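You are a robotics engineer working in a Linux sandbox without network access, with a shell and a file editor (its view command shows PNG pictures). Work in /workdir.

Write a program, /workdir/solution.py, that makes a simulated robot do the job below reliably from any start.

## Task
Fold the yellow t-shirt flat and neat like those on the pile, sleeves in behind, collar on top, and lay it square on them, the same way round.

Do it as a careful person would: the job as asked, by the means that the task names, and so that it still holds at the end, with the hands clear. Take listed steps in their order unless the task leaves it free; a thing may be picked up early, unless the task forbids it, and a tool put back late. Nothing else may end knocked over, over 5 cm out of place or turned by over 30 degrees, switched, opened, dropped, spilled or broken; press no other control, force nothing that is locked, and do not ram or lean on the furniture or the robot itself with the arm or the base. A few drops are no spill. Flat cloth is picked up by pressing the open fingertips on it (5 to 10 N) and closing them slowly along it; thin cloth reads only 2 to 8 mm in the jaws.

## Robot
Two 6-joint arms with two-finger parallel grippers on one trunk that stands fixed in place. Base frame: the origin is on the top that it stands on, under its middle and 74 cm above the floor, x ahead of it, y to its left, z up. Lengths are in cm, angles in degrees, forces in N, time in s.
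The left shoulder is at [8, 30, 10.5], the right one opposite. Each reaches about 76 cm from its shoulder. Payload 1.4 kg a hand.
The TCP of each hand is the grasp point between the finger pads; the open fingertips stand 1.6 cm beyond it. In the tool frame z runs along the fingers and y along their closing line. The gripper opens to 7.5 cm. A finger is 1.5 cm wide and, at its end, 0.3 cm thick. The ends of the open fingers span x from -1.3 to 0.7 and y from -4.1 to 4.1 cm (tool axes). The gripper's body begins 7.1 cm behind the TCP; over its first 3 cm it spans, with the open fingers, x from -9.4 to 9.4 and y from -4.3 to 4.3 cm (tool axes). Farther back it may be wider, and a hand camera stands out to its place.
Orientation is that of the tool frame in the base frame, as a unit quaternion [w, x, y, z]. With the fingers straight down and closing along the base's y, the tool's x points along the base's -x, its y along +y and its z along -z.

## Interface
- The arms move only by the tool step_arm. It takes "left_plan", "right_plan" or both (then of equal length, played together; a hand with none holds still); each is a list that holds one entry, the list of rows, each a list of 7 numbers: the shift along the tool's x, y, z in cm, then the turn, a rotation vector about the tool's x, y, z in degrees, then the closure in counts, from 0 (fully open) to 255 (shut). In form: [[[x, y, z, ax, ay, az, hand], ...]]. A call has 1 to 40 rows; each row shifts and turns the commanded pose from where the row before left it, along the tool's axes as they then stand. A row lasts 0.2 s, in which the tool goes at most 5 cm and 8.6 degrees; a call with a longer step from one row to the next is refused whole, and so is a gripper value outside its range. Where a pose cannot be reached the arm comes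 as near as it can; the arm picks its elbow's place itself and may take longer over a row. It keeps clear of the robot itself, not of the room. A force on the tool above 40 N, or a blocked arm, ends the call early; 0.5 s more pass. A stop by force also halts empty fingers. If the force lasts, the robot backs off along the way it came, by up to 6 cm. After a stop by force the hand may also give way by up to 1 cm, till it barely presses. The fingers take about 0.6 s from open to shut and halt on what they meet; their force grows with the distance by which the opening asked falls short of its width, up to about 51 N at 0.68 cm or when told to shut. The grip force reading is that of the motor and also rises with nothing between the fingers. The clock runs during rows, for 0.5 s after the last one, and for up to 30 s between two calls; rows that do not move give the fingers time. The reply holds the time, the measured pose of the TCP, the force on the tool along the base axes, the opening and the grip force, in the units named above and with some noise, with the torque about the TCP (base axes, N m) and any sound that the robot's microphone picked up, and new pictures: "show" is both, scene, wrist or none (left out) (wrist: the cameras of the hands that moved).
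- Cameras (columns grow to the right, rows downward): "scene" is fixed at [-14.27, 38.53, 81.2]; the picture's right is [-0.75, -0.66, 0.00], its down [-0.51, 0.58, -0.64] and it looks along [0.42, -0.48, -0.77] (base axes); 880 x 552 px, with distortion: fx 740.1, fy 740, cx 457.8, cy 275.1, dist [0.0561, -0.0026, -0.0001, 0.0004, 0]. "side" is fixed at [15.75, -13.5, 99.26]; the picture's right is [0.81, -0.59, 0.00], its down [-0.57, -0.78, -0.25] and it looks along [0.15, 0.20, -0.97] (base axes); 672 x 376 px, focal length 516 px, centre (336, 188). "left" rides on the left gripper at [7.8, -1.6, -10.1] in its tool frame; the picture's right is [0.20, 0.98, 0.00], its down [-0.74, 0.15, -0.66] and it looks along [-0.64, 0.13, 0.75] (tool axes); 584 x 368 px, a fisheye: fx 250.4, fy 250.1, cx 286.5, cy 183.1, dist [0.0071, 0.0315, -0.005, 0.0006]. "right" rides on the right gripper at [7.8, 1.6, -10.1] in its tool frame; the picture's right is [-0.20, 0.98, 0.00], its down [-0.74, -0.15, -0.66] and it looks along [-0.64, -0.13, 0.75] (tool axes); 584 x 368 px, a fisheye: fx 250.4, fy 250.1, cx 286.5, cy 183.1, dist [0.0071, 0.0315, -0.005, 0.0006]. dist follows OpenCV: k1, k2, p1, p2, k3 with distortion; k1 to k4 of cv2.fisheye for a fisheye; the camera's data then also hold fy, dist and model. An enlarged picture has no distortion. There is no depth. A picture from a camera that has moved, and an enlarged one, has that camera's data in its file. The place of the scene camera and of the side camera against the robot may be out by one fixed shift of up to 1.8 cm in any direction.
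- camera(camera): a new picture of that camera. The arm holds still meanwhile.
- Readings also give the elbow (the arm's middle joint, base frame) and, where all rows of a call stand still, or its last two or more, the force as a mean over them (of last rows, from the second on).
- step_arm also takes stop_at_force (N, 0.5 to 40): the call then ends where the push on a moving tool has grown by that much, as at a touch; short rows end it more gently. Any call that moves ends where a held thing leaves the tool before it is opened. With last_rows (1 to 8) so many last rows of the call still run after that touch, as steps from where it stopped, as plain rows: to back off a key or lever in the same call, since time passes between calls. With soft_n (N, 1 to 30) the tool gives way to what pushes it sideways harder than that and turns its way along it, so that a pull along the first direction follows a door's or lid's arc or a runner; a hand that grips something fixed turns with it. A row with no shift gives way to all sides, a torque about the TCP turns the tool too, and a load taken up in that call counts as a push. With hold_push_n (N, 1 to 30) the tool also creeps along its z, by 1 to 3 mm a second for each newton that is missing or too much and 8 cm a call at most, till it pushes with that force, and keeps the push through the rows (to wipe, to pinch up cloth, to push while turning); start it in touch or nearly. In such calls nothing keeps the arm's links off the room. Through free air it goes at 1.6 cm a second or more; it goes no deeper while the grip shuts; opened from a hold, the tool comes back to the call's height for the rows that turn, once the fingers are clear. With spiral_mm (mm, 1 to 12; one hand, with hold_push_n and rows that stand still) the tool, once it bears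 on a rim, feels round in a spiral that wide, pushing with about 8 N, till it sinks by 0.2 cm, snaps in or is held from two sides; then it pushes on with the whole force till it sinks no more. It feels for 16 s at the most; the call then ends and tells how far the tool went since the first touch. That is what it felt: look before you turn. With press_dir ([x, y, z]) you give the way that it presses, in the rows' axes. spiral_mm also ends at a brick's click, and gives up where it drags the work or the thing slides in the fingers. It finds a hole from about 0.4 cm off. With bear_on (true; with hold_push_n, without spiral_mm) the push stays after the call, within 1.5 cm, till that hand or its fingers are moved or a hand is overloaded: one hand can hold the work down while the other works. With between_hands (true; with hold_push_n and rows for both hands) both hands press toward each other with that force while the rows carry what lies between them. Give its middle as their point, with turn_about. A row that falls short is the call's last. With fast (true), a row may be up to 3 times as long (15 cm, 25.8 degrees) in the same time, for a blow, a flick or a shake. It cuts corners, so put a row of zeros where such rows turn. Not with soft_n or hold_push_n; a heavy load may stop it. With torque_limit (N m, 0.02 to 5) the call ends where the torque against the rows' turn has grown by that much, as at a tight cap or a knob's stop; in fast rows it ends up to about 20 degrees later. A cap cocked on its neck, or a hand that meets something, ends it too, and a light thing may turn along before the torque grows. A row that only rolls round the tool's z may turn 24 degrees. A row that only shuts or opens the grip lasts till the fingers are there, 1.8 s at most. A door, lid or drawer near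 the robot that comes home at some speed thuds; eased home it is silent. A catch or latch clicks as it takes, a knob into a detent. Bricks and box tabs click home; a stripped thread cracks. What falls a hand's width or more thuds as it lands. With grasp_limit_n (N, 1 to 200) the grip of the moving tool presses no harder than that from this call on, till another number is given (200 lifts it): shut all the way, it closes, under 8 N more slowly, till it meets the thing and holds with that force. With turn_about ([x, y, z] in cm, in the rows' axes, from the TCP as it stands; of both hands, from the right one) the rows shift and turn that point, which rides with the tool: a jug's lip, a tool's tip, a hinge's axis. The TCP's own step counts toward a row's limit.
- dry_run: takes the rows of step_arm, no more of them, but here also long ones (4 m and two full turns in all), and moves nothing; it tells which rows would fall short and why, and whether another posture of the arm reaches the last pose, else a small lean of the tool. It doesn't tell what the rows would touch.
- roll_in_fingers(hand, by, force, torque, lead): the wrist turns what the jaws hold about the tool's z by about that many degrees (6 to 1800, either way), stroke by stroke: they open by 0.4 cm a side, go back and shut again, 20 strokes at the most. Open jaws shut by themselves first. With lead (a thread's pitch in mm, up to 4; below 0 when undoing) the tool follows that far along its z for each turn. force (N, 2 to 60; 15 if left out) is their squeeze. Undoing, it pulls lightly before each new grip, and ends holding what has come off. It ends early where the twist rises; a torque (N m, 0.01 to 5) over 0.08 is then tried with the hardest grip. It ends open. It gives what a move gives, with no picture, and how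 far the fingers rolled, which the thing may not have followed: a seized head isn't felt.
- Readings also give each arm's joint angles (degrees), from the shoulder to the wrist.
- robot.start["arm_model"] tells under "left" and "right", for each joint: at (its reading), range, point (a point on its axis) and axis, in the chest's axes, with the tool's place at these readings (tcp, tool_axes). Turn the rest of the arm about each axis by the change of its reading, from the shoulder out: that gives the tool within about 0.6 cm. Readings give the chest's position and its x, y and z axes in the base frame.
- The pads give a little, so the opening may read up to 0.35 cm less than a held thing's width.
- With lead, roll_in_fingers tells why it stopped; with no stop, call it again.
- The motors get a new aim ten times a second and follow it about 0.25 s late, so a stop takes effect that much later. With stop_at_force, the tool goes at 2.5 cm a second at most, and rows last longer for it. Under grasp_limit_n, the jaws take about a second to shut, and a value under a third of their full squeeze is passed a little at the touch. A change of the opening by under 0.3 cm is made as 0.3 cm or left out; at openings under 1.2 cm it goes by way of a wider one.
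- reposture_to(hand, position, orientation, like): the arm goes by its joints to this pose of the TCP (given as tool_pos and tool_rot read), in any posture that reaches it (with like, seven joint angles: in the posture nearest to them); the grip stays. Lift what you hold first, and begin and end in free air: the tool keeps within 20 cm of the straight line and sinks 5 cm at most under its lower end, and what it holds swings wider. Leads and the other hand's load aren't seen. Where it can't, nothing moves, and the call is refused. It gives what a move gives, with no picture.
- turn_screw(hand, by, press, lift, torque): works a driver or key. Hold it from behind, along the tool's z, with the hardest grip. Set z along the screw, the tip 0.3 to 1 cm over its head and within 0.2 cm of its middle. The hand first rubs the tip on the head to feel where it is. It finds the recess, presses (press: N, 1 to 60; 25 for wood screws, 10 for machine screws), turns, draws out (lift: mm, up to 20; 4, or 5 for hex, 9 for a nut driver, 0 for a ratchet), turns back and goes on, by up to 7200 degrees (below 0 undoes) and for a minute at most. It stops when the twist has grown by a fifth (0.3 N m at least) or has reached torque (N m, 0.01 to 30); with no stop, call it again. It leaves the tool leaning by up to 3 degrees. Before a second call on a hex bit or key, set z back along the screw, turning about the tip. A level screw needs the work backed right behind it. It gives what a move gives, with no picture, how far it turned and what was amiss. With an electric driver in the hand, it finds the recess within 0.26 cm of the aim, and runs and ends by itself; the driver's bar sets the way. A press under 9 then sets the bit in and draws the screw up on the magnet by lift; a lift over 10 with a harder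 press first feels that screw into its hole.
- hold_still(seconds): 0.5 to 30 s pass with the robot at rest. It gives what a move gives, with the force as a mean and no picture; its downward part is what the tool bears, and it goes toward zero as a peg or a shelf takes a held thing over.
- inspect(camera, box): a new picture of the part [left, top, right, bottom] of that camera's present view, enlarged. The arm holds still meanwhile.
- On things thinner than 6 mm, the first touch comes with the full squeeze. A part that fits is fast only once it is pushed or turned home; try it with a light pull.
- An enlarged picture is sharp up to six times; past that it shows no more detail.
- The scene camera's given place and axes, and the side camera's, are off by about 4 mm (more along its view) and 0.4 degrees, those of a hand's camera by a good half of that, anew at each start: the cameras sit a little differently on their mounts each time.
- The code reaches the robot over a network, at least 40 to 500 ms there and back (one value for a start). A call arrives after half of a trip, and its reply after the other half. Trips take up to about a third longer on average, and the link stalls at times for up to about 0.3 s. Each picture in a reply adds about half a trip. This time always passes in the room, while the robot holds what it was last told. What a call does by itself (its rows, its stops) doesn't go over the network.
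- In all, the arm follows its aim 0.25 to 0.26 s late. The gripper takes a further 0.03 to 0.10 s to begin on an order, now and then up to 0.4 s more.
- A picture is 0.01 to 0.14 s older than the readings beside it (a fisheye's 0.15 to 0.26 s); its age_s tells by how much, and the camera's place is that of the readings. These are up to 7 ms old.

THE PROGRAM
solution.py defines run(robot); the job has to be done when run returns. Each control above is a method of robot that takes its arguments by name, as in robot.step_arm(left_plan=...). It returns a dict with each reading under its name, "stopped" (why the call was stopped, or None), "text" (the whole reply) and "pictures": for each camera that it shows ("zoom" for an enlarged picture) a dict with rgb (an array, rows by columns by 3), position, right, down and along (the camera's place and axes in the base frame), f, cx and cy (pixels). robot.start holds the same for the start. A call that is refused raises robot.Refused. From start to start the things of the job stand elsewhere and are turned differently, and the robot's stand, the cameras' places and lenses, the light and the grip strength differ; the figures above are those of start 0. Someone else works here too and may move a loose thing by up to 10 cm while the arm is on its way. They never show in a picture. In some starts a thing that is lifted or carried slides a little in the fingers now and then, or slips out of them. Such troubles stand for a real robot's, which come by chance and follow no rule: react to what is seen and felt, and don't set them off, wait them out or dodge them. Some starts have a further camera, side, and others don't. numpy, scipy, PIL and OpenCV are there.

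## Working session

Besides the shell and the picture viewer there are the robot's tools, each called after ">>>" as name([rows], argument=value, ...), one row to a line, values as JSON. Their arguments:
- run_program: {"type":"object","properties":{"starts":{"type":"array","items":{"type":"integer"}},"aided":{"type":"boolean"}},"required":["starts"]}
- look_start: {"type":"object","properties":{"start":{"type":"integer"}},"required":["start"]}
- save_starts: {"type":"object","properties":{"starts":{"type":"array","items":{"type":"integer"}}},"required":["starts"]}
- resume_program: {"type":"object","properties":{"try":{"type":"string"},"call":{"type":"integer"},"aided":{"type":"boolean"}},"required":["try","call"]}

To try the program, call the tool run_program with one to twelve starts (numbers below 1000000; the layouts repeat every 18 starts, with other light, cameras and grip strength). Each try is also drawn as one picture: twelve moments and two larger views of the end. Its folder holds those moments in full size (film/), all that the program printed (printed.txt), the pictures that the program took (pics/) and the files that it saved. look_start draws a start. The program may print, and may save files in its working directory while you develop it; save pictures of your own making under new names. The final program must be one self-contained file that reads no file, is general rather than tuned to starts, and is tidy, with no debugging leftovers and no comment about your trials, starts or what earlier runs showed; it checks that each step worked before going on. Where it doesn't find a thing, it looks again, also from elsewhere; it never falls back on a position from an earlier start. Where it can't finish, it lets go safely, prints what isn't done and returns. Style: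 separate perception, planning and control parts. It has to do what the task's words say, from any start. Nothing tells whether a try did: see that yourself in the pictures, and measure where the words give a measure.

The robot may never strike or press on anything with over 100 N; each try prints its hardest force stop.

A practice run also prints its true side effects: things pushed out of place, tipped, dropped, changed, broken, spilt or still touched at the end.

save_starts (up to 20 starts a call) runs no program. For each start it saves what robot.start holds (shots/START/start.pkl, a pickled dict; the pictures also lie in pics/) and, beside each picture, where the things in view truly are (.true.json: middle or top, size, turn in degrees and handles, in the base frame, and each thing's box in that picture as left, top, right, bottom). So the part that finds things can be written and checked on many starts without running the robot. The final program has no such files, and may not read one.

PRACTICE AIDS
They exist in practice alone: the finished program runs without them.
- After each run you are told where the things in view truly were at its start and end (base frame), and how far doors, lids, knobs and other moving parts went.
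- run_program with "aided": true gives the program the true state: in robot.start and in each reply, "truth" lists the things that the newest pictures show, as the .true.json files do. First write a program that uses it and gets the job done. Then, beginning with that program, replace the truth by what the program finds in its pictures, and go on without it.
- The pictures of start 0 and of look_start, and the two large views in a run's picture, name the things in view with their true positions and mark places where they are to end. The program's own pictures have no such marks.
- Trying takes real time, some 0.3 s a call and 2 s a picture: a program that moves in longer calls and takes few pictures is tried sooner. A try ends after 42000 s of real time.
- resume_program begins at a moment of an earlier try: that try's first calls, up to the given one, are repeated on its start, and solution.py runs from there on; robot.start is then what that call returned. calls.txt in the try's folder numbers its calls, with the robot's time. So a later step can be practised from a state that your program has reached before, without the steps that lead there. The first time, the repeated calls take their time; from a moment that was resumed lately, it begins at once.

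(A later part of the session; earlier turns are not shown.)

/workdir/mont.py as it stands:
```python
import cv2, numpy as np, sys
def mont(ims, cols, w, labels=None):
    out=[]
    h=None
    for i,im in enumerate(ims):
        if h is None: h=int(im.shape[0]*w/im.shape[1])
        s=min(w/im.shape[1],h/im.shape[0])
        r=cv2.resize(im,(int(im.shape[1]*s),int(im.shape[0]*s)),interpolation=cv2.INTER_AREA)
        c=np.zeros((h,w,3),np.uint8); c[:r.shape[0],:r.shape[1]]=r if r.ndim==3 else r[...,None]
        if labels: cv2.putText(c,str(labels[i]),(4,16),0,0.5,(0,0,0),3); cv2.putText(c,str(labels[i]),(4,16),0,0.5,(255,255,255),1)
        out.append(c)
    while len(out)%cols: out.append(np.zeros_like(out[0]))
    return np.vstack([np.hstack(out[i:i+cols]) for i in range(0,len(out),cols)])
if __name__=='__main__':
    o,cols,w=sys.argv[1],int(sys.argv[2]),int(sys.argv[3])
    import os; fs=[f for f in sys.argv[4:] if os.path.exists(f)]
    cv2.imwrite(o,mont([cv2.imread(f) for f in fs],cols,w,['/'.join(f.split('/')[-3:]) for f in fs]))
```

```bash
cd /workdir && sed -n 420,900p src/c_plan.py
```

```text
                   if (pile.outside(point[:2] + np.outer([3, -3], heading(pile.angle + quarter + 90))) * np.sign(beside[cell])).min() > 1]
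        strains = [postures.strain(hand, [aim], exact=True) for hand, aim in options]
        if min(strains, default=np.inf) < np.inf:
            return dict([options[np.argmin(strains)]])
        cost[length(GRID - point[:2]) < 4] = np.inf
    return None


def plan_shove(postures, packet, goal):
    """A hand's aims before and after it slides the packet toward a goal by pressing on it; or None.

    The fingers press where the friction under the shirt has its line of action, so that the cloth keeps its shape."""
    depth, middle = -packet.outside(GRID), packet.middle()
    cells, inner = GRID[depth > 0], GRID[depth > min(8.0, depth.max() - 0.5)]
    turn = np.clip(wrapped(goal.angle - packet.angle), -MOST_TURN, MOST_TURN)
    moved = Frame(goal.middle(), turn)
    slip = unit(moved.place(cells - middle) - cells)
    pull, moment = slip.mean(0), (turned(cells - middle, 90) * slip).sum(1).mean()
    point = inner[np.argmin(length(inner - middle - turned(pull, -90) * moment / (pull @ pull + 0.1)))]
    start, end = at_height(point, 0.6), at_height(moved.place(point - middle), 0.6)
    options = [(hand, Aim(start, yaw, gap=FULL_GAP), Aim(end, yaw + 1.08 * turn, gap=FULL_GAP))
               for hand in HANDS for yaw in postures.chains[hand].bearing(start) + np.arange(-105, 106, 15)]
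    costs = [postures.strain(hand, aims, exact=True) + 0.3 * length(start[:2] - postures.chains[hand].foot)
             + 0.1 * abs(wrapped(aims[0].yaw - packet.angle, 180)) for hand, *aims in options]
    hand, *aims = options[np.argmin(costs)]
    return [{hand: aim} for aim in aims] if min(costs) < np.inf else None


def plan_slide(postures, frame, goal, lead):
    """Both hands' aims before and after they slide the shirt at full length from one frame to another; or None.

    They press so far from its middle line, on the side that goes ahead, since cloth can be pulled but not pushed."""
    middle = np.array([SHIRT_LENGTH / 2, 0])
    side = np.sign(frame.local(goal.place(middle))[1])
    for reach in (13.5, 11.5, 9.5):
        spots = {hand: middle + [-far_side(frame) * SIDE[hand] * reach, side * lead] for hand in HANDS}
        costs, aims = zip(*(postures.splayed({hand: Aim(at_height(where.place(spot), 0.6), wrapped(where.angle + 90, 180), gap=FULL_GAP)
                                              for hand, spot in spots.items()}) for where in (frame, goal)))
        if max(costs) < 15:
            return aims
    return None


@dataclass
class Flip:
    """How both hands take an edge of the shirt and lay it over.

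    ends are the hands' last places in the shirt's frame, way is their direction on the table,
    and still marks the part of the rim that stays lying."""
    aims: dict
    ends: dict
    way: np.ndarray
    height: float
    slant: float
    still: np.ndarray

    def drag(self):
        """How far the inner fingers draw the shirt along as they close."""
        return -0.42 * np.mean([aim.gap for aim in self.aims.values()]) * self.way

    def course(self, postures, frame):
        """The cost and the stops of the hands' arcs over a shirt that lies in this frame.

        In the last two they open and brush on over the edge, so that it lies down flat."""
        runs = {hand: frame.place(self.ends[hand]) - aim.pos[:2] for hand, aim in self.aims.items()}
        costs, stops = zip(*(postures.splayed({
            hand: Aim(at_height(aim.pos[:2] + share * runs[hand] + beyond * self.way, self.height + rise * min(length(runs[hand]), 21.0)),
                      aim.yaw, tuple(aim.lean - leant * self.slant * self.way), 2.5 * (beyond > 0))
            for hand, aim in self.aims.items()}, range(-24, 25, 12))
            for share, beyond, rise, leant in ((0.25, 0, 0.29, 0), (0.57, 0, 0.36, 0.2), (0.83, 0, 0.23, 0.6), (1, 0, 0, 1), (1, 1, 0.01, 0.8), (1, 6, 0, 0))))
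        return sum(costs), stops


def near_side_flaw(outline, match):
    """The worst fault of the near side's fold, as a multiple of what is allowed."""
    (top, bottom), bulge = folded_edge(outline, match, -far_side(match))
    log("NOTE near", top.round(1), bottom.round(1), bulge.round(1))  # dev
    return max(abs(top - FOLDED_WIDTH / 2) / 1.6, abs(bottom - FOLDED_WIDTH / 2) / 2.0, abs(top - bottom) / 2.5, bulge / 1.3)


def far_side_flaw(match):
    """How much of the rim that should lie open is out of place, as a multiple of what is allowed."""
    return (1 - match.fit[far_side(match) * OPEN.points[:, 1] > -6].mean()) / 0.25


def place_for_side_flip(match, site):
    """Where the shirt has to lie for the fingers to find room on the table at its far sleeve; None if they do as it is."""
    side, limit = far_side(match), min(site.front - 1.3, site.reach - 6.5, 48.7)
    tip = np.array(SLEEVE_TIP) * [1, side]
    if match.place(tip)[0] < limit:
        return None
    angle = -side * 86.0
    return Frame(np.array([limit - 1.2 - turned(tip, angle)[0], site.middle(40) - 2 * side - turned(OPEN.middle, angle)[1]]), angle)


def side_flip_grasps(outline, match):
    """Pinches across the tip of the far sleeve and the far side seam, at the hem."""
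    side = far_side(match)
    inward, local = -side * heading(match.angle + 90), match.local(outline.rim) * [1, side]
    unfit = 50 * (outline.normals @ inward > -0.5)
    corner = local[np.argmax(local @ [0.6, 0.8])]
    tip, seam = (outline.rim[np.argmin(length(local - wanted) + unfit)] for wanted in ((SLEEVE_TIP[0], 30.0), corner - (2.0, 0.0)))
    return [Grasp(tip + 1.3 * inward, angle_of(inward), 4.6), edge_grasp(seam, inward, 3.0)]


def plan_side_flip(postures, outline, match):
    """The flip of the far side about a line that runs parallel to the near fold, or None."""
    side, aims = far_side(match), postures.share(side_flip_grasps(outline, match))
    if aims is None:
        return None
    ends, near = {}, folded_edge(outline, match, -side)[0]
    for hand, aim in aims.items():
        x, y = match.local(aim.pos) * [1, side]
        fold = FOLDED_WIDTH - np.interp(x, (0, SHIRT_LENGTH), near) + 0.5 * (near[0] - FOLDED_WIDTH / 2)
        ends[hand] = x, side * (2 * fold - y + aim.gap / 2)
    slant = np.clip(3 * (match.place(list(ends.values()))[:, 0].min() - 10), 0, 25)
    return Flip(aims, ends, -side * heading(match.angle + 90), 1.6, slant, side * match.local(outline.rim)[:, 1] < 6)


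def plan_hem_flip(postures, outline, strip):
    """The flip of a strip's hem onto its shoulders, or None where the two arms have no room for it."""
    side, way, depth = far_side(strip), -heading(strip.angle), 3.2
    across = {hand: -SIDE[hand] * (strip.width / 2 - 2.6) for hand in HANDS}
    grasps = {hand: edge_grasp(strip.place([strip.length + strip.skew * y / strip.width, y]), way, depth) for hand, y in across.items()}
    cost, aims = postures.splayed({hand: Aim(at_height(grasp.point, 0.0), wrapped(strip.angle + side * 90), gap=grasp.gap)
                                   for hand, grasp in grasps.items()})
    ends = {hand: (2 * PACKET_LENGTH - strip.length + depth + 1.8, y) for hand, y in across.items()}
    flip = Flip(aims, ends, way, 2.5, 0.0, strip.local(outline.rim)[:, 0] < 26)
    return flip if cost < 25 and flip.course(postures, Frame(strip.origin + flip.drag(), strip.angle))[0] < 135 else None


def place_for_hem_flip(postures, outline, strip):
    """Where the strip has to lie for that flip, or None."""
    sign = -far_side(strip)
    for dx, dy, turn in sorted(itertools.product((0, -2, 2), (0, -2, 2, 4, 6, 8), (0, -6, 8)), key=lambda d: length(np.array(d) * [1, 1, 0.3])):
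        goal = strip.moved([29 + dx, sign * (dy - 4)], sign * (112 + turn))
        if not postures.site.taken[goal.outside(GRID) < -1].any() and plan_hem_flip(postures, outline, goal):
            return goal
    return None


@dataclass
class Turnover:
    """How a hand takes the face-down packet beside the pile by its outer side and turns it over onto the pile like a page.

    way is the direction of that turn (the sign of y in the pile's frame) and roll tells which finger goes under the packet.
    The fingers point ahead by slant and toward its folded end by skew, and it lies by offset farther that way than the pile."""
    postures: Postures
    pile: Slab
    hand: str
    way: int
    roll: int
    slant: float
    skew: float
    offset: float

    def _aim(self, slab, x, y, z, slant, gap=0.0, tilt=0.0):
        """An aim at x along and y across from a slab's middle, with the fingers slanting ahead and tilted along it."""
        along, ahead = at_height(heading(slab.angle + np.array([0, 90 * self.way])), 0.0)
        (upright, forward), (square, aside) = heading(slant), heading(self.skew + tilt)
        fingers = aside * along + square * (forward * ahead - upright * UP)
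        closing = self.roll * (upright * ahead + forward * UP)
        return aim_at(self.postures.chains[self.hand], at_height(slab.middle(), z) + x * along + y * ahead,
                      np.stack([np.cross(closing, fingers), closing, fingers], -1), gap)

    def _eased(self, stops):
        """The mean cost and the aims of stops about the pile's middle, each made steeper or moved ahead as far as the arm needs."""
        changes, costs, aims = grid_of(np.arange(-20, 61, 5), np.arange(0, 5)), [], []
        for x, y, z, slant, *more in stops:
            options = [self._aim(self.pile, x, y + ahead, z, slant + steeper, *more) for steeper, ahead in changes]
            cost = self.postures.strains(self.hand, options, exact=z < 8) + abs(changes) @ [0.15, 3.0]
            costs.append(cost.min())
            aims.append(options[np.argmin(cost)])
        return np.mean(costs), aims

    def berth(self, packet):
        """Where the packet has to lie."""
        apart = (self.pile.width + packet.width) / 2 + min(1.8 + 0.1 * abs(self.offset), 2.8)
        return packet.moved(self.pile.place([self.pile.length / 2 + self.offset, -self.way * apart]), self.pile.angle)

    def scoop(self, packet):
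        """The aims with a fingertip on the table beside the packet, with that finger under it, and with the hand shut."""
        def aim(depth, z, gap):
            ahead, up = gap / 2 * heading(self.slant)
            x = (1.5 + 0.25 * (depth - SCOOP_DEPTH)) * np.tan(np.radians(self.skew)) - 1.0
            return self._aim(packet, x, depth + ahead - packet.width / 2, z + up, self.slant, gap)

        return [aim(-2.5, 0.0, FULL_GAP), aim(SCOOP_DEPTH, 0.0, FULL_GAP), aim(SCOOP_DEPTH, 2.0, 0.0)]

    def arc(self, packet, trim=(0.0, 0.0), up=0.0):
        """The cost and the aims with which the hand stands the packet up and draws it along the pile's side, and then lays it over.

        The packet is to land by trim (in the pile's frame) from where it would otherwise; the fingers stay higher by up."""
        x, y = self.pile.local(self.scoop(packet)[-1].pos) * [1, self.way] - [self.pile.length / 2, 0]
        slide = self.pile.length / 2 + trim[0] - self.pile.local(packet.middle())[0]
        end = np.array([x + slide, packet.width / 2 - SCOOP_DEPTH + 0.2 + self.way * trim[1]])
        over, tilt = np.clip(0.3 * slide, -2, 2), np.clip(2 * slide, -20, 20)
        footprint = replace(packet, width=7.0).moved(self.pile.place([self.pile.length / 2, self.way * -14.3]), self.pile.angle)
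        if self.postures.site.has_room(footprint):
            along = [(x, -17.0, 9.2, 10), (end[0] + over, -16.5, 9.4, 10, 0, tilt / 2), (end[0] + over / 2, -13.0, 11.2, -5)]
        else:
            along = [(x, -14.5, 11.0, 0)] + [(x + share * (slide + over), -13.0, 13.0, 0, 0, tilt) for share in (0.2, 0.6, 1.0)]
        off = np.array([-np.tan(np.radians(self.skew)), 1.0])
        lay = [(end[0] + over / 2, -8.5, 11.6, -20), (end[0], -3.5, 10.4, -35), (*end - [0, 3], 7.8 + up, -50), (*end, 6.1 + up, -60),
               (*end + 1.5 * off, 6.7 + up, -60, 3.0), (*end + 9 * off, 6.9 + up, -60, 3.0), (*end + 9 * off, 13.0, -30, 3.0)]
        costs, aims = zip(self._eased([(x, y + 3, 6.0, 22), *along]), self._eased(lay))
        return max(costs), *aims

    def cost(self, packet):
        berth = self.berth(packet)
        strain = self.postures.strain(self.hand, self.scoop(berth), exact=True) if self.postures.site.has_room(berth) else np.inf
        return 0.4 * strain + 45 - self.slant + 0.3 * abs(self.skew) + 4 * abs(self.offset)


def plan_turnover(postures, pile):
    """The best turnover of a packet of the pile's size, or None."""
    plans = [Turnover(postures, pile, nearer_hand(pile.middle()), -postures.site.open_side(), *choice)
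             for choice in itertools.product((1, -1), (45, 40, 35, 30), range(-40, 41, 10), np.arange(-24, 25, 1.5))]
    costs = np.array([plan.cost(pile) for plan in plans])
    best = np.argsort(costs)[:40]
    costs = costs[best] + [3 * plans[i].arc(plans[i].berth(pile))[0] for i in best]
    return plans[best[np.argmin(costs)]] if costs.min() < np.inf else None


def plan_strokes(postures, pile, z):
    """Aims with which the fingertips brush twice across the shirt on the pile, toward the side by which it was held."""
    hand, way = nearer_hand(pile.middle()), -postures.site.open_side()
    yaw = postures.facing(hand, pile.middle(), pile.angle + 90 * way)
    return [postures.near({hand: Aim(at_height(pile.place([x, way * y]), height), yaw, gap=4.5)})
            for x in (6.0, 15.5) for y, height in ((-1, 12.5), (-1, z + 0.3), (12, z), (12, 12.5))]


def laid_flaw(outline, laid, pile):
    """The worst fault of the shirt on the pile, as a multiple of what is allowed."""
    faults = [*pile.edge_errors(outline.rim), laid.length - pile.length, laid.width - pile.width,
              laid.overhang, 1 - laid.fill, laid.collar, wrapped(laid.angle - pile.angle)]
    return (np.abs(faults) / (6 * [2.5] + [1.5, 0.15, 2.8, 10.0])).max() if print_area(outline, laid) > 8 else np.inf


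def next_berth(site, packet, goal):
    """The goal, if the packet can be slid straight there; else the nearest placing on the way to it."""
    turn = wrapped(goal.angle - packet.angle)

    def open_way(start, end):
        return all(site.has_room(packet.moved(start.middle() + share * (end.middle() - start.middle()), start.angle + share * wrapped(end.angle - start.angle)))
                   for share in np.linspace(0.2, 1, 7))

    shifts = sorted(grid_of(*2 * [np.arange(-30, 31, 3)]), key=length)
    stops = (packet.moved(goal.middle() + shift, packet.angle + np.clip(turn, -MOST_TURN, MOST_TURN)) for shift in shifts if length(shift) >= min(abs(turn) // 30 * 3, 9))
    return next((stop for stop in stops if site.has_room(stop) and open_way(packet, stop)), goal)
```

```bash
cd /workdir && cat src/dev.py && ls runs/041_start92 && python mont.py tmp/a.jpg 4 420 runs/041_start92/s22.jpg runs/041_start93/s26.jpg runs/041_start102/s20.jpg runs/041_start103/s20.jpg runs/041_start104/s21.jpg runs/041_start106/s24.jpg runs/041_start115/s25.jpg
```

```text
import time, os, sys
_log = None
def log(*a):
    global _log
    _log = _log or open("log.txt", "w")
    np.set_printoptions(precision=1, suppress=True, linewidth=200)
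    print(*a, file=_log, flush=True)
TRUTH = {}
PILE = {}
CAP, REDO = 300, False
_p = [0]
def log_picture(camera, reply):
    _p[0] += 1
    log(f"      picture {_p[0]} {camera} t={reply.get('time')}")
def true_pile():
    a = PILE["yaw"] - 90
    return Slab(np.array(PILE["centre"][:2]) - FOLDED_LENGTH / 2 * heading(a), a)
def around(p, r=18):
    c = np.rint(p); return (c[0] - r, c[0] + r, c[1] - r, c[1] + r)
def keep_pile(plan, m):
    text = f"pile {m.score:.0f} {m.fit.mean():.2f}" if hasattr(m, "fit") else "pile"
    if PILE: t = true_pile(); text += f" {t.local(m.place(FOLDED.middle)) - FOLDED.middle} {wrapped(m.angle - t.angle):.1f}"
    keep(plan, None, m if hasattr(m, "fit") else None, also=None if hasattr(m, "fit") else m, text=text, box=around(np.clip(m.place(FOLDED.middle), (-1, -66), (46, 66))))
def keep_laid(plan, outline, slab, ref):
    keep(plan, outline, slab=slab, text=f"laid {ref.local(slab.middle()) - [ref.length / 2, 0]} {wrapped(slab.angle - ref.angle):.0f} P{print_area(outline, slab):.0f}", box=around(ref.middle(), 20), k=4, also=ref)
    local_truth()
def check_cap(job, step, cap=None):
    if step == job.open_up and job.arms.reading["time"] > (CAP if cap is None or REDO else cap): raise Unfinished("cap")
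def local_truth():
    if PILE:
        t = true_pile(); log("   ON PILE", t.local(np.array(TRUTH["own_corners"] + [TRUTH["neck"]])).round(1).tolist(), {k: v for k, v in TRUTH.items() if k not in ("name", "own_corners", "neck", "box")})
def log_truth(r):
    for t in r.get("truth", []):
        if "teal" in t["name"] and (t["centre"], t["yaw"]) != (PILE.get("centre"), PILE.get("yaw")):
            PILE.update(t); log("      truth pile", t["centre"], t["yaw"])
    t = [t for t in r.get("truth", []) if t["name"].startswith("yellow")]
    if t and t[0].get("own_corners") != TRUTH.get("own_corners"):
        TRUTH.update(t[0])
        log("      truth", t[0].get("own_corners"), "neck", t[0].get("neck"), "open", t[0].get("lies_open"), "top", t[0].get("top_z"))
def sketch(plan, outline=None, match=None, grasps=(), text="", box=(2, 54, -36, 36), k=2, truth=None, slab=None, also=None):
    i0, i1 = [int((v - GRID_ORIGIN[0]) / CELL) for v in box[:2]]; j0, j1 = [int((v - GRID_ORIGIN[1]) / CELL) for v in box[2:]]
    im = cv2.resize(plan.rgb[i0:i1 + 1, j0:j1 + 1][::-1, ::-1, ::-1].copy(), None, fx=k, fy=k, interpolation=cv2.INTER_CUBIC)
    px = lambda p: (int(round((box[3] - p[1]) / CELL * k + k / 2)), int(round((box[1] - p[0]) / CELL * k + k / 2)))
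    if outline is not None:
        for p, s in zip(outline.rim[::2], outline.sure[::2]): cv2.circle(im, px(p), 0, (255, 255, 255) if s else (0, 0, 255), -1)
    if match is not None:
        for p, f in zip(match.place((OPEN if len(match.fit) == len(OPEN.points) else FOLDED).points), match.fit): cv2.circle(im, px(p), 2 if f > .5 else 1, (0, 255, 0) if f > .5 else (255, 0, 255), -1)
    if slab is not None:
        cv2.polylines(im, [np.array([px(p) for p in slab.place(np.array([[0, -.5], [1, -.5], [1, .5], [0, .5]]) * [slab.length, slab.width])])], True, (255, 0, 255), 1)
        text += f" {slab.length:.1f}x{slab.width:.1f} tp{slab.taper:.1f} sk{slab.skew:.1f} ov{slab.overhang:.1f} f{slab.fill:.2f} c{slab.collar:.1f}"
        log("   slab", slab.origin, round(float(slab.angle), 1), text)
    if also is not None:
        cv2.polylines(im, [np.array([px(p) for p in also.place(np.array([[0, -.5], [1, -.5], [1, .5], [0, .5]]) * [also.length, also.width])])], True, (0, 255, 0), 1)
    for g in grasps:
        d = heading(g.closing) * g.gap / 2
        cv2.line(im, px(g.point - d), px(g.point + d), (0, 0, 255), 2)
    truth = truth or TRUTH
    if truth.get("own_corners"):
        for n, p in zip("hhssn", truth["own_corners"] + [truth["neck"]]): cv2.putText(im, n, (px(p)[0] - 4, px(p)[1] + 4), 0, .5, (0, 0, 0), 1)
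    cv2.putText(im, text, (4, im.shape[0] - 8), 0, .55, (0, 0, 0), 3); cv2.putText(im, text, (4, im.shape[0] - 8), 0, .55, (255, 255, 255), 1)
    return im
_n = [0]
def keep(plan, outline=None, match=None, grasps=(), text="", **k):
    _n[0] += 1
    cv2.imwrite(f"s{_n[0]:02d}.jpg", sketch(plan, outline, match, grasps, text, **k))
    np.savez_compressed(f"s{_n[0]:02d}.npz", rgb=plan.rgb, seen=plan.seen, truth=np.array(TRUTH["own_corners"] + [TRUTH["neck"]] if TRUTH.get("own_corners") else []))
    log(f"== s{_n[0]:02d}", text, [(g.point, round(float(g.closing)), g.gap) for g in grasps])
def first_step(job): return None
def start_number():
    try: return int(os.getcwd().split("start")[-1].split("_")[0])
    except ValueError: return 0
_s = [0]
def peek(moves, hand, tag):
    im = moves.eyes.view(hand).rgb[..., ::-1].copy(); cv2.putText(im, tag, (6, 360), 0, .7, (0, 0, 255), 2)
    _s[0] += 1; cv2.imwrite(f"h{_s[0]:02d}.jpg", im); log("== h", _s[0], tag, "tip", moves.arms.tip(hand), moves.arms.width(hand))
def laid_look(job):
    view = job.moves.look_from(job.lookout).corrected(job.correction)
    plan = PlanView([view], [], PILE_HEIGHT + PACKET_RIM_HEIGHT)
    outline = find_shirt(plan, job.pile.outside(GRID) < 16, folded=True)
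    if outline: keep_laid(plan, outline, fit_slab(outline, job.pile.angle), job.pile); log("NOTE edges", job.pile.edge_errors(outline.rim), "pile", [*job.pile.origin, job.pile.angle])
def stroke_test(job):
    if job.misses: return
    for z in (7.0, 6.2):
        laid_look(job); log("NOTE stroke", z); stops = plan_strokes(job.postures, job.pile, z)
        job.moves.stroke(stops[:3]); job.arms.move(*(Leg(s, 14) for s in stops[3:7])); job.arms.move(Leg(stops[7], 14))
    laid_look(job)
calls.txt
film
film.png
h01.jpg
h02.jpg
h03.jpg
h04.jpg
h05.jpg
log.txt
pics
printed.txt
s01.jpg
s01.npz
s02.jpg
s02.npz
s03.jpg
s03.npz
s04.jpg
s04.npz
s05.jpg
s05.npz
s06.jpg
s06.npz
s07.jpg
s07.npz
s08.jpg
s08.npz
s09.jpg
s09.npz
s10.jpg
s10.npz
s11.jpg
s11.npz
s12.jpg
s12.npz
s13.jpg
s13.npz
s14.jpg
s14.npz
s15.jpg
s15.npz
s16.jpg
s16.npz
s17.jpg
s17.npz
s18.jpg
s18.npz
s19.jpg
s19.npz
s20.jpg
s20.npz
s21.jpg
s21.npz
s22.jpg
s22.npz
s23.jpg
s23.npz
s24.jpg
s24.npz
s25.jpg
s25.npz
solution.py
```

View /workdir/tmp/a.jpg

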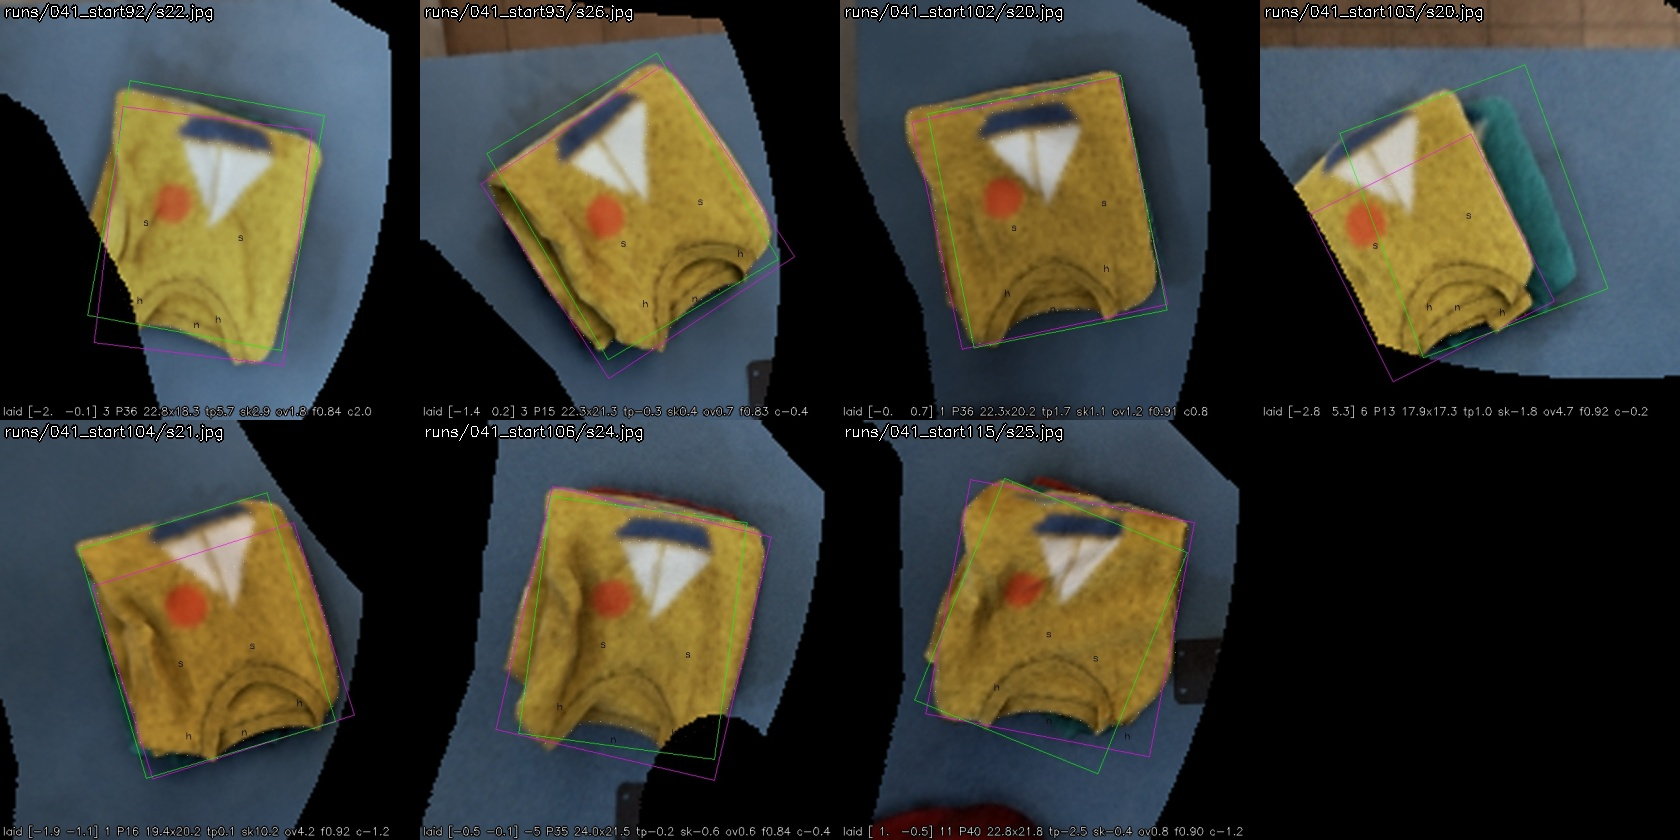

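```bash
cd /workdir && grep -n -A60 "NOTE packet" runs/041_start103/log.txt | cut -c1-230 | head -70; python mont.py tmp/a.jpg 3 584 runs/041_start103/h0[1-4].jpg runs/041_start103/s1[89].jpg
```

```text
335:NOTE packet [np.float64(26.355983188505196), np.float64(12.345434201275282), np.float64(19.255470622505975), np.float64(21.11590193028461), np.float64(18.12222570991169), 1]
336-      picture 41 left t=None
337-== h 1 before tip [37.6  7.2  5. ] 7.46
338-t=209.7 rows 4 sim 1.7 real 1 
339-    left aim [37.8  7.5  3.3 11.  20.6 35.9  7.5] err [-0.2 -0.2  0.7] w 7.46 F [-3.0, 2.0, 0.0]
340-t=210.9 rows 2 sim 1.2 real 1 
341-    left aim [37.8  7.5  2.7 11.  20.6 35.9  7.5] err [-0.1 -0.   0.4] w 7.46 F [-3.3, 4.0, -0.6]
342-t=212.0 rows 2 sim 1.1 real 1 
343-    left aim [37.8  7.5  2.1 11.  20.6 35.9  7.5] err [-0.1 -0.   0.9] w 7.46 F [-3.0, 3.7, 1.5]
344-t=213.1 rows 2 sim 1.1 real 1 
345-    left aim [37.8  7.5  1.5 11.  20.6 35.9  7.5] err [-0.1 -0.1  1.4] w 7.45 F [-0.7, -1.3, 4.3]
346-NOTE z0 1.2414770951352803
347-t=217.6 rows 16 sim 4.5 real 77 
348-    left aim [37.3 12.5  2.  11.  20.6 35.9  0. ] err [-0.2  0.5  0.5] w 0.88 F [-2.0, 3.5, -0.1]
349-      truth [[24.9, 15.5, 0.2], [29.5, 12.0, 0.4], [33.1, 20.6, 1.0], [37.1, 12.9, 1.9]] neck [27.8, 12.9, 0.2] open 0.24 top 6.4
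350-      picture 42 left t=None
351-== h 2 shut tip [37.2 13.   2.5] 0.88
352-t=220.6 rows 9 sim 3.0 real 85 
353-    left aim [33.2 23.4 11.2 21.7 29.7  6.2  0. ] err [-0.5  0.8  0.3] w 0.87 F [0.8, -0.9, 1.0]
354-      truth [[24.0, 18.5, 3.7], [26.0, 21.9, 8.7], [32.1, 23.3, 2.5], [32.8, 23.9, 11.8]] neck [25.2, 20.7, 6.6] open 0.11 top 16.6
355-      truth [[24.1, 18.2, 3.4], [26.0, 21.6, 8.7], [32.2, 23.2, 2.4], [32.8, 23.5, 11.7]] neck [25.3, 20.0, 6.6] open 0.12 top 16.5
356-      picture 43 left t=None
357-== h 3 stands tip [32.7 24.2 11.5] 0.87
358-t=224.2 rows 13 sim 3.6 real 112 
359-    left aim [ 26.1  42.7   7.1  39.7  54.6 -41.4   0. ] err [-0.6  0.4 -1.2] w 0.82 F [0.1, -2.2, -1.2]
360-      truth [[19.4, 32.8, 4.8], [20.2, 39.4, 5.0], [28.6, 36.0, 5.2], [25.8, 44.5, 6.1]] neck [20.1, 36.7, 4.9] open 0.24 top 13.1
361-      truth [[19.4, 32.8, 4.8], [20.2, 39.4, 5.0], [28.6, 36.0, 5.2], [25.9, 44.3, 6.8]] neck [20.1, 36.7, 4.9] open 0.24 top 13.5
362-      picture 44 left t=None
363-== h 4 down tip [25.5 43.1  6. ] 0.82
364-t=227.0 rows 9 sim 2.8 real 57 
365-    left aim [ 19.5  45.6  13.   28.6  38.8 -14.5   3. ] err [ 0.1 -0.5 -0.1] w 3.03 F [-0.9, -0.2, -1.7]
366-      truth [[19.2, 33.0, 4.7], [19.7, 40.0, 5.3], [28.5, 36.2, 5.2], [25.6, 45.1, 4.9]] neck [19.7, 37.3, 4.9] open 0.26 top 6.9
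367-STEP smooth 227.0
368-t=229.3 rows 8 sim 2.3 real 7 
369-    left aim [ 27.6  44.   30.4 -61.3  30.   15.    0. ] err [ 0.2 -0.   0.1] w 0.0 F [-0.9, -0.1, -2.0]
370-      picture 45 left t=None
371-   slab [16.4 35.6] 26.6 laid [-2.8  5.3] 6 P13 17.9x17.3 tp1.0 sk-1.8 ov4.7 f0.92 c-0.2
372-== s20 laid [-2.8  5.3] 6 P13 []
373-   ON PILE [[0.4, 1.3], [3.3, 7.8], [10.3, 1.2], [10.6, 10.5], [2.4, 5.2]] {'centre': [29.0, 42.0, 4.4], 'corners': [[16.4, 45.1, 4.5], [22.1, 29.5, 4.8], [41.2, 37.6, 5.4], [33.4, 53.2, 1.0]], 'top_z': 6.9, 'lies_open': 0.26}
374-NOTE edges [-0.1  5.9  0.1  5.9] pile [np.float64(18.182520246276102), np.float64(31.648138583177314), np.float64(20.35614869519235)]
375-NOTE stroke 7.0
376-t=234.0 rows 17 sim 4.7 real 3 
377-    left aim [ 19.6  45.    7.  110.4   0.    0.    4.5] err [-0.6 -0.5 -0.3] w 4.51 F [-0.4, -2.9, -2.1]
378-t=237.8 rows 15 sim 3.8 real 3 
379-    left aim [ 28.5  48.3   7.  110.4   0.    0.    4.5] err [-0.3 -0.5 -0.1] w 4.51 F [-2.1, -2.7, -0.4]
380-t=238.8 rows 2 sim 1.0 real 1 
381-    left aim [ 28.5  48.3  12.5 110.4   0.    0.    4.5] err [ 0.4  0.2 -0.4] w 4.51 F [-1.0, -1.4, -0.8]
382-t=242.0 rows 12 sim 3.2 real 2 
383-    left aim [ 27.6  44.   30.4 -61.3  30.   15.    0. ] err [ 0.  -0.2  0.4] w 0.0 F [-0.1, 0.7, 2.4]
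384-      picture 46 left t=None
385-   slab [16.4 35.6] 26.9 laid [-0.9  5.5] 7 P13 21.8x17.2 tp1.5 sk-1.6 ov1.0 f0.84 c0.0
386-== s21 laid [-0.9  5.5] 7 P13 []
387-   ON PILE [[0.4, 1.3], [3.3, 7.8], [10.3, 1.2], [10.6, 10.5], [2.4, 5.2]] {'centre': [29.0, 42.0, 4.4], 'corners': [[16.4, 45.1, 4.5], [22.1, 29.5, 4.8], [41.2, 37.6, 5.4], [33.4, 53.2, 1.0]], 'top_z': 6.9, 'lies_open': 0.26}
388-NOTE edges [-0.1  5.9  0.1  5.9] pile [np.float64(18.182520246276102), np.float64(31.648138583177314), np.float64(20.35614869519235)]
389-NOTE stroke 6.2
390-t=247.0 rows 18 sim 5.0 real 17 
391-    left aim [ 19.6  45.    6.2 110.4   0.    0.    4.5] err [-0.4 -0.6 -0.2] w 4.51 F [-0.5, -1.2, -1.0]
392-t=251.1 rows 17 sim 4.1 real 16 
393-    left aim [ 28.5  48.3   6.2 110.4   0.    0.    4.5] err [-0.4 -0.6 -0.1] w 4.51 F [-0.6, -2.2, -1.1]
394-t=252.4 rows 3 sim 1.3 real 1 
395-    left aim [ 28.5  48.3  12.5 110.4   0.    0.    4.5] err [ 0.2  0.  -0.4] w 4.51 F [-0.8, -1.4, -1.2]
```

View /workdir/tmp/a.jpg

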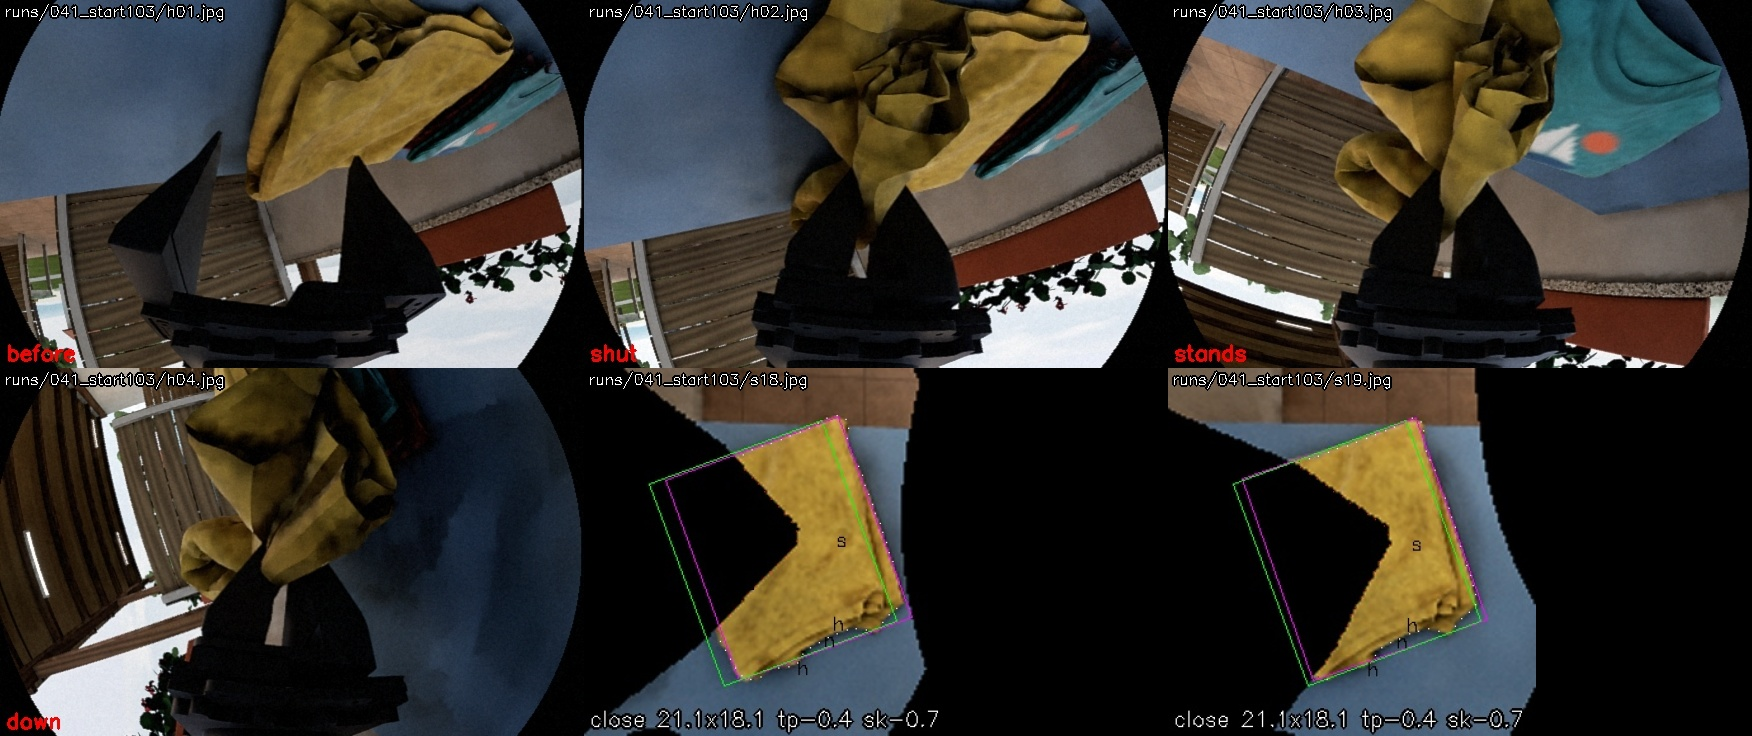

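```bash
cd /workdir && cat tmp/t4.py; cat devlib.py; grep "NOTE turnover" runs/04[01]_start*/log.txt
```

```text
exec(open('devlib.py').read())
for i in map(int,sys.argv[1:]):
    pile,site,P=layout(i); T=plan_turnover(P,pile)
    b=T.berth(pile); c,a1,a2=T.arc(b); aims=T.scoop(b)[-1:]+a1+a2; ch=P.chains[T.hand]
    print(i,T.roll,T.slant,T.skew,T.offset,round(c))
    aims+=[s[T.hand] for s in plan_strokes(P,pile,6.0)]
    for a,n in zip(aims,aims[1:]):
        v=between(ch,a.vector(),n.vector(),np.linspace(0,1,7),False); R,t=orient(ch,v)
        print('  ',pile.local(n.pos),n.pos[2].round(1),'yaw',round(n.yaw),'lean',turned(n.lean,-pile.angle),'tilt',t.max(),'clear',ch.clearance(ch.balls(v[:,:3],R)).min().round(1))
import json,cv2,pickle,glob,sys,os,time,numpy as np
for _f in sorted(glob.glob('/workdir/src/[a-d]_*.py')): exec(compile(open(_f).read(),_f,'exec'))
if os.path.exists('/workdir/src/dev.py'): exec(open('/workdir/src/dev.py').read())
from mont import mont
np.set_printoptions(precision=1,suppress=True,linewidth=200)
def load(f):
    j=json.load(open(f[:-4]+'.json')); j['rgb']=cv2.imread(f)[...,::-1].copy(); return j
def shot(s): return pickle.load(open(f'/workdir/shots/{s}/start.pkl','rb'))
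def truth(i):
    T=[json.load(open(f)) for f in glob.glob(f'/workdir/shots/{i}/pics/*.true.json')]
    return [t for j in T for t in (j if isinstance(j,list) else j.get('things',j))]
def layout(i):
    st=shot(i); t=[t for t in truth(i) if 'teal' in t['name']][0]
    a=t['yaw']-90; pile=Slab(np.array(t['centre'][:2])-FOLDED_LENGTH/2*heading(a),a)
    ch={h:Chain(h,st['arm_model'][h],np.array(st['chest position'])) for h in HANDS}
    f=f'/workdir/tmp/edges{i}.json'
    if not os.path.exists(f):
        class R: start=st
        arms=Arms(R); json.dump([float(v) for v in find_table(PlanView([View(st["pictures"][n],sh) for n,sh in Eyes(R,arms).shifts.items()],arms.balls(),0.0))],open(f,'w'))
    site=Site(json.load(open(f)),pile)
    return pile,site,Postures(ch,site)
runs/040_start72/log.txt:NOTE turnover (1, 45, 0, np.float64(0.0))
runs/040_start74/log.txt:NOTE turnover (1, 45, 0, np.float64(7.5))
runs/040_start75/log.txt:NOTE turnover (1, 45, 20, np.float64(-3.0))
runs/040_start77/log.txt:NOTE turnover (1, 45, -10, np.float64(7.5))
runs/040_start79/log.txt:NOTE turnover (1, 45, 0, np.float64(18.0))
runs/040_start83/log.txt:NOTE turnover (1, 30, 10, np.float64(0.0))
runs/040_start99/log.txt:NOTE turnover (-1, 45, 10, np.float64(-19.5))
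runs/041_start102/log.txt:NOTE turnover (1, 45, 0, np.float64(3.0))
runs/041_start103/log.txt:NOTE turnover (1, 30, 30, np.float64(0.0))
runs/041_start104/log.txt:NOTE turnover (1, 45, 10, np.float64(0.0))
runs/041_start106/log.txt:NOTE turnover (1, 45, 20, np.float64(0.0))
runs/041_start115/log.txt:NOTE turnover (1, 45, 0, np.float64(16.5))
runs/041_start92/log.txt:NOTE turnover (1, 45, 0, np.float64(9.0))
runs/041_start93/log.txt:NOTE turnover (1, 45, 20, np.float64(-3.0))
runs/041_start97/log.txt:NOTE turnover (1, 45, 0, np.float64(16.5))
```

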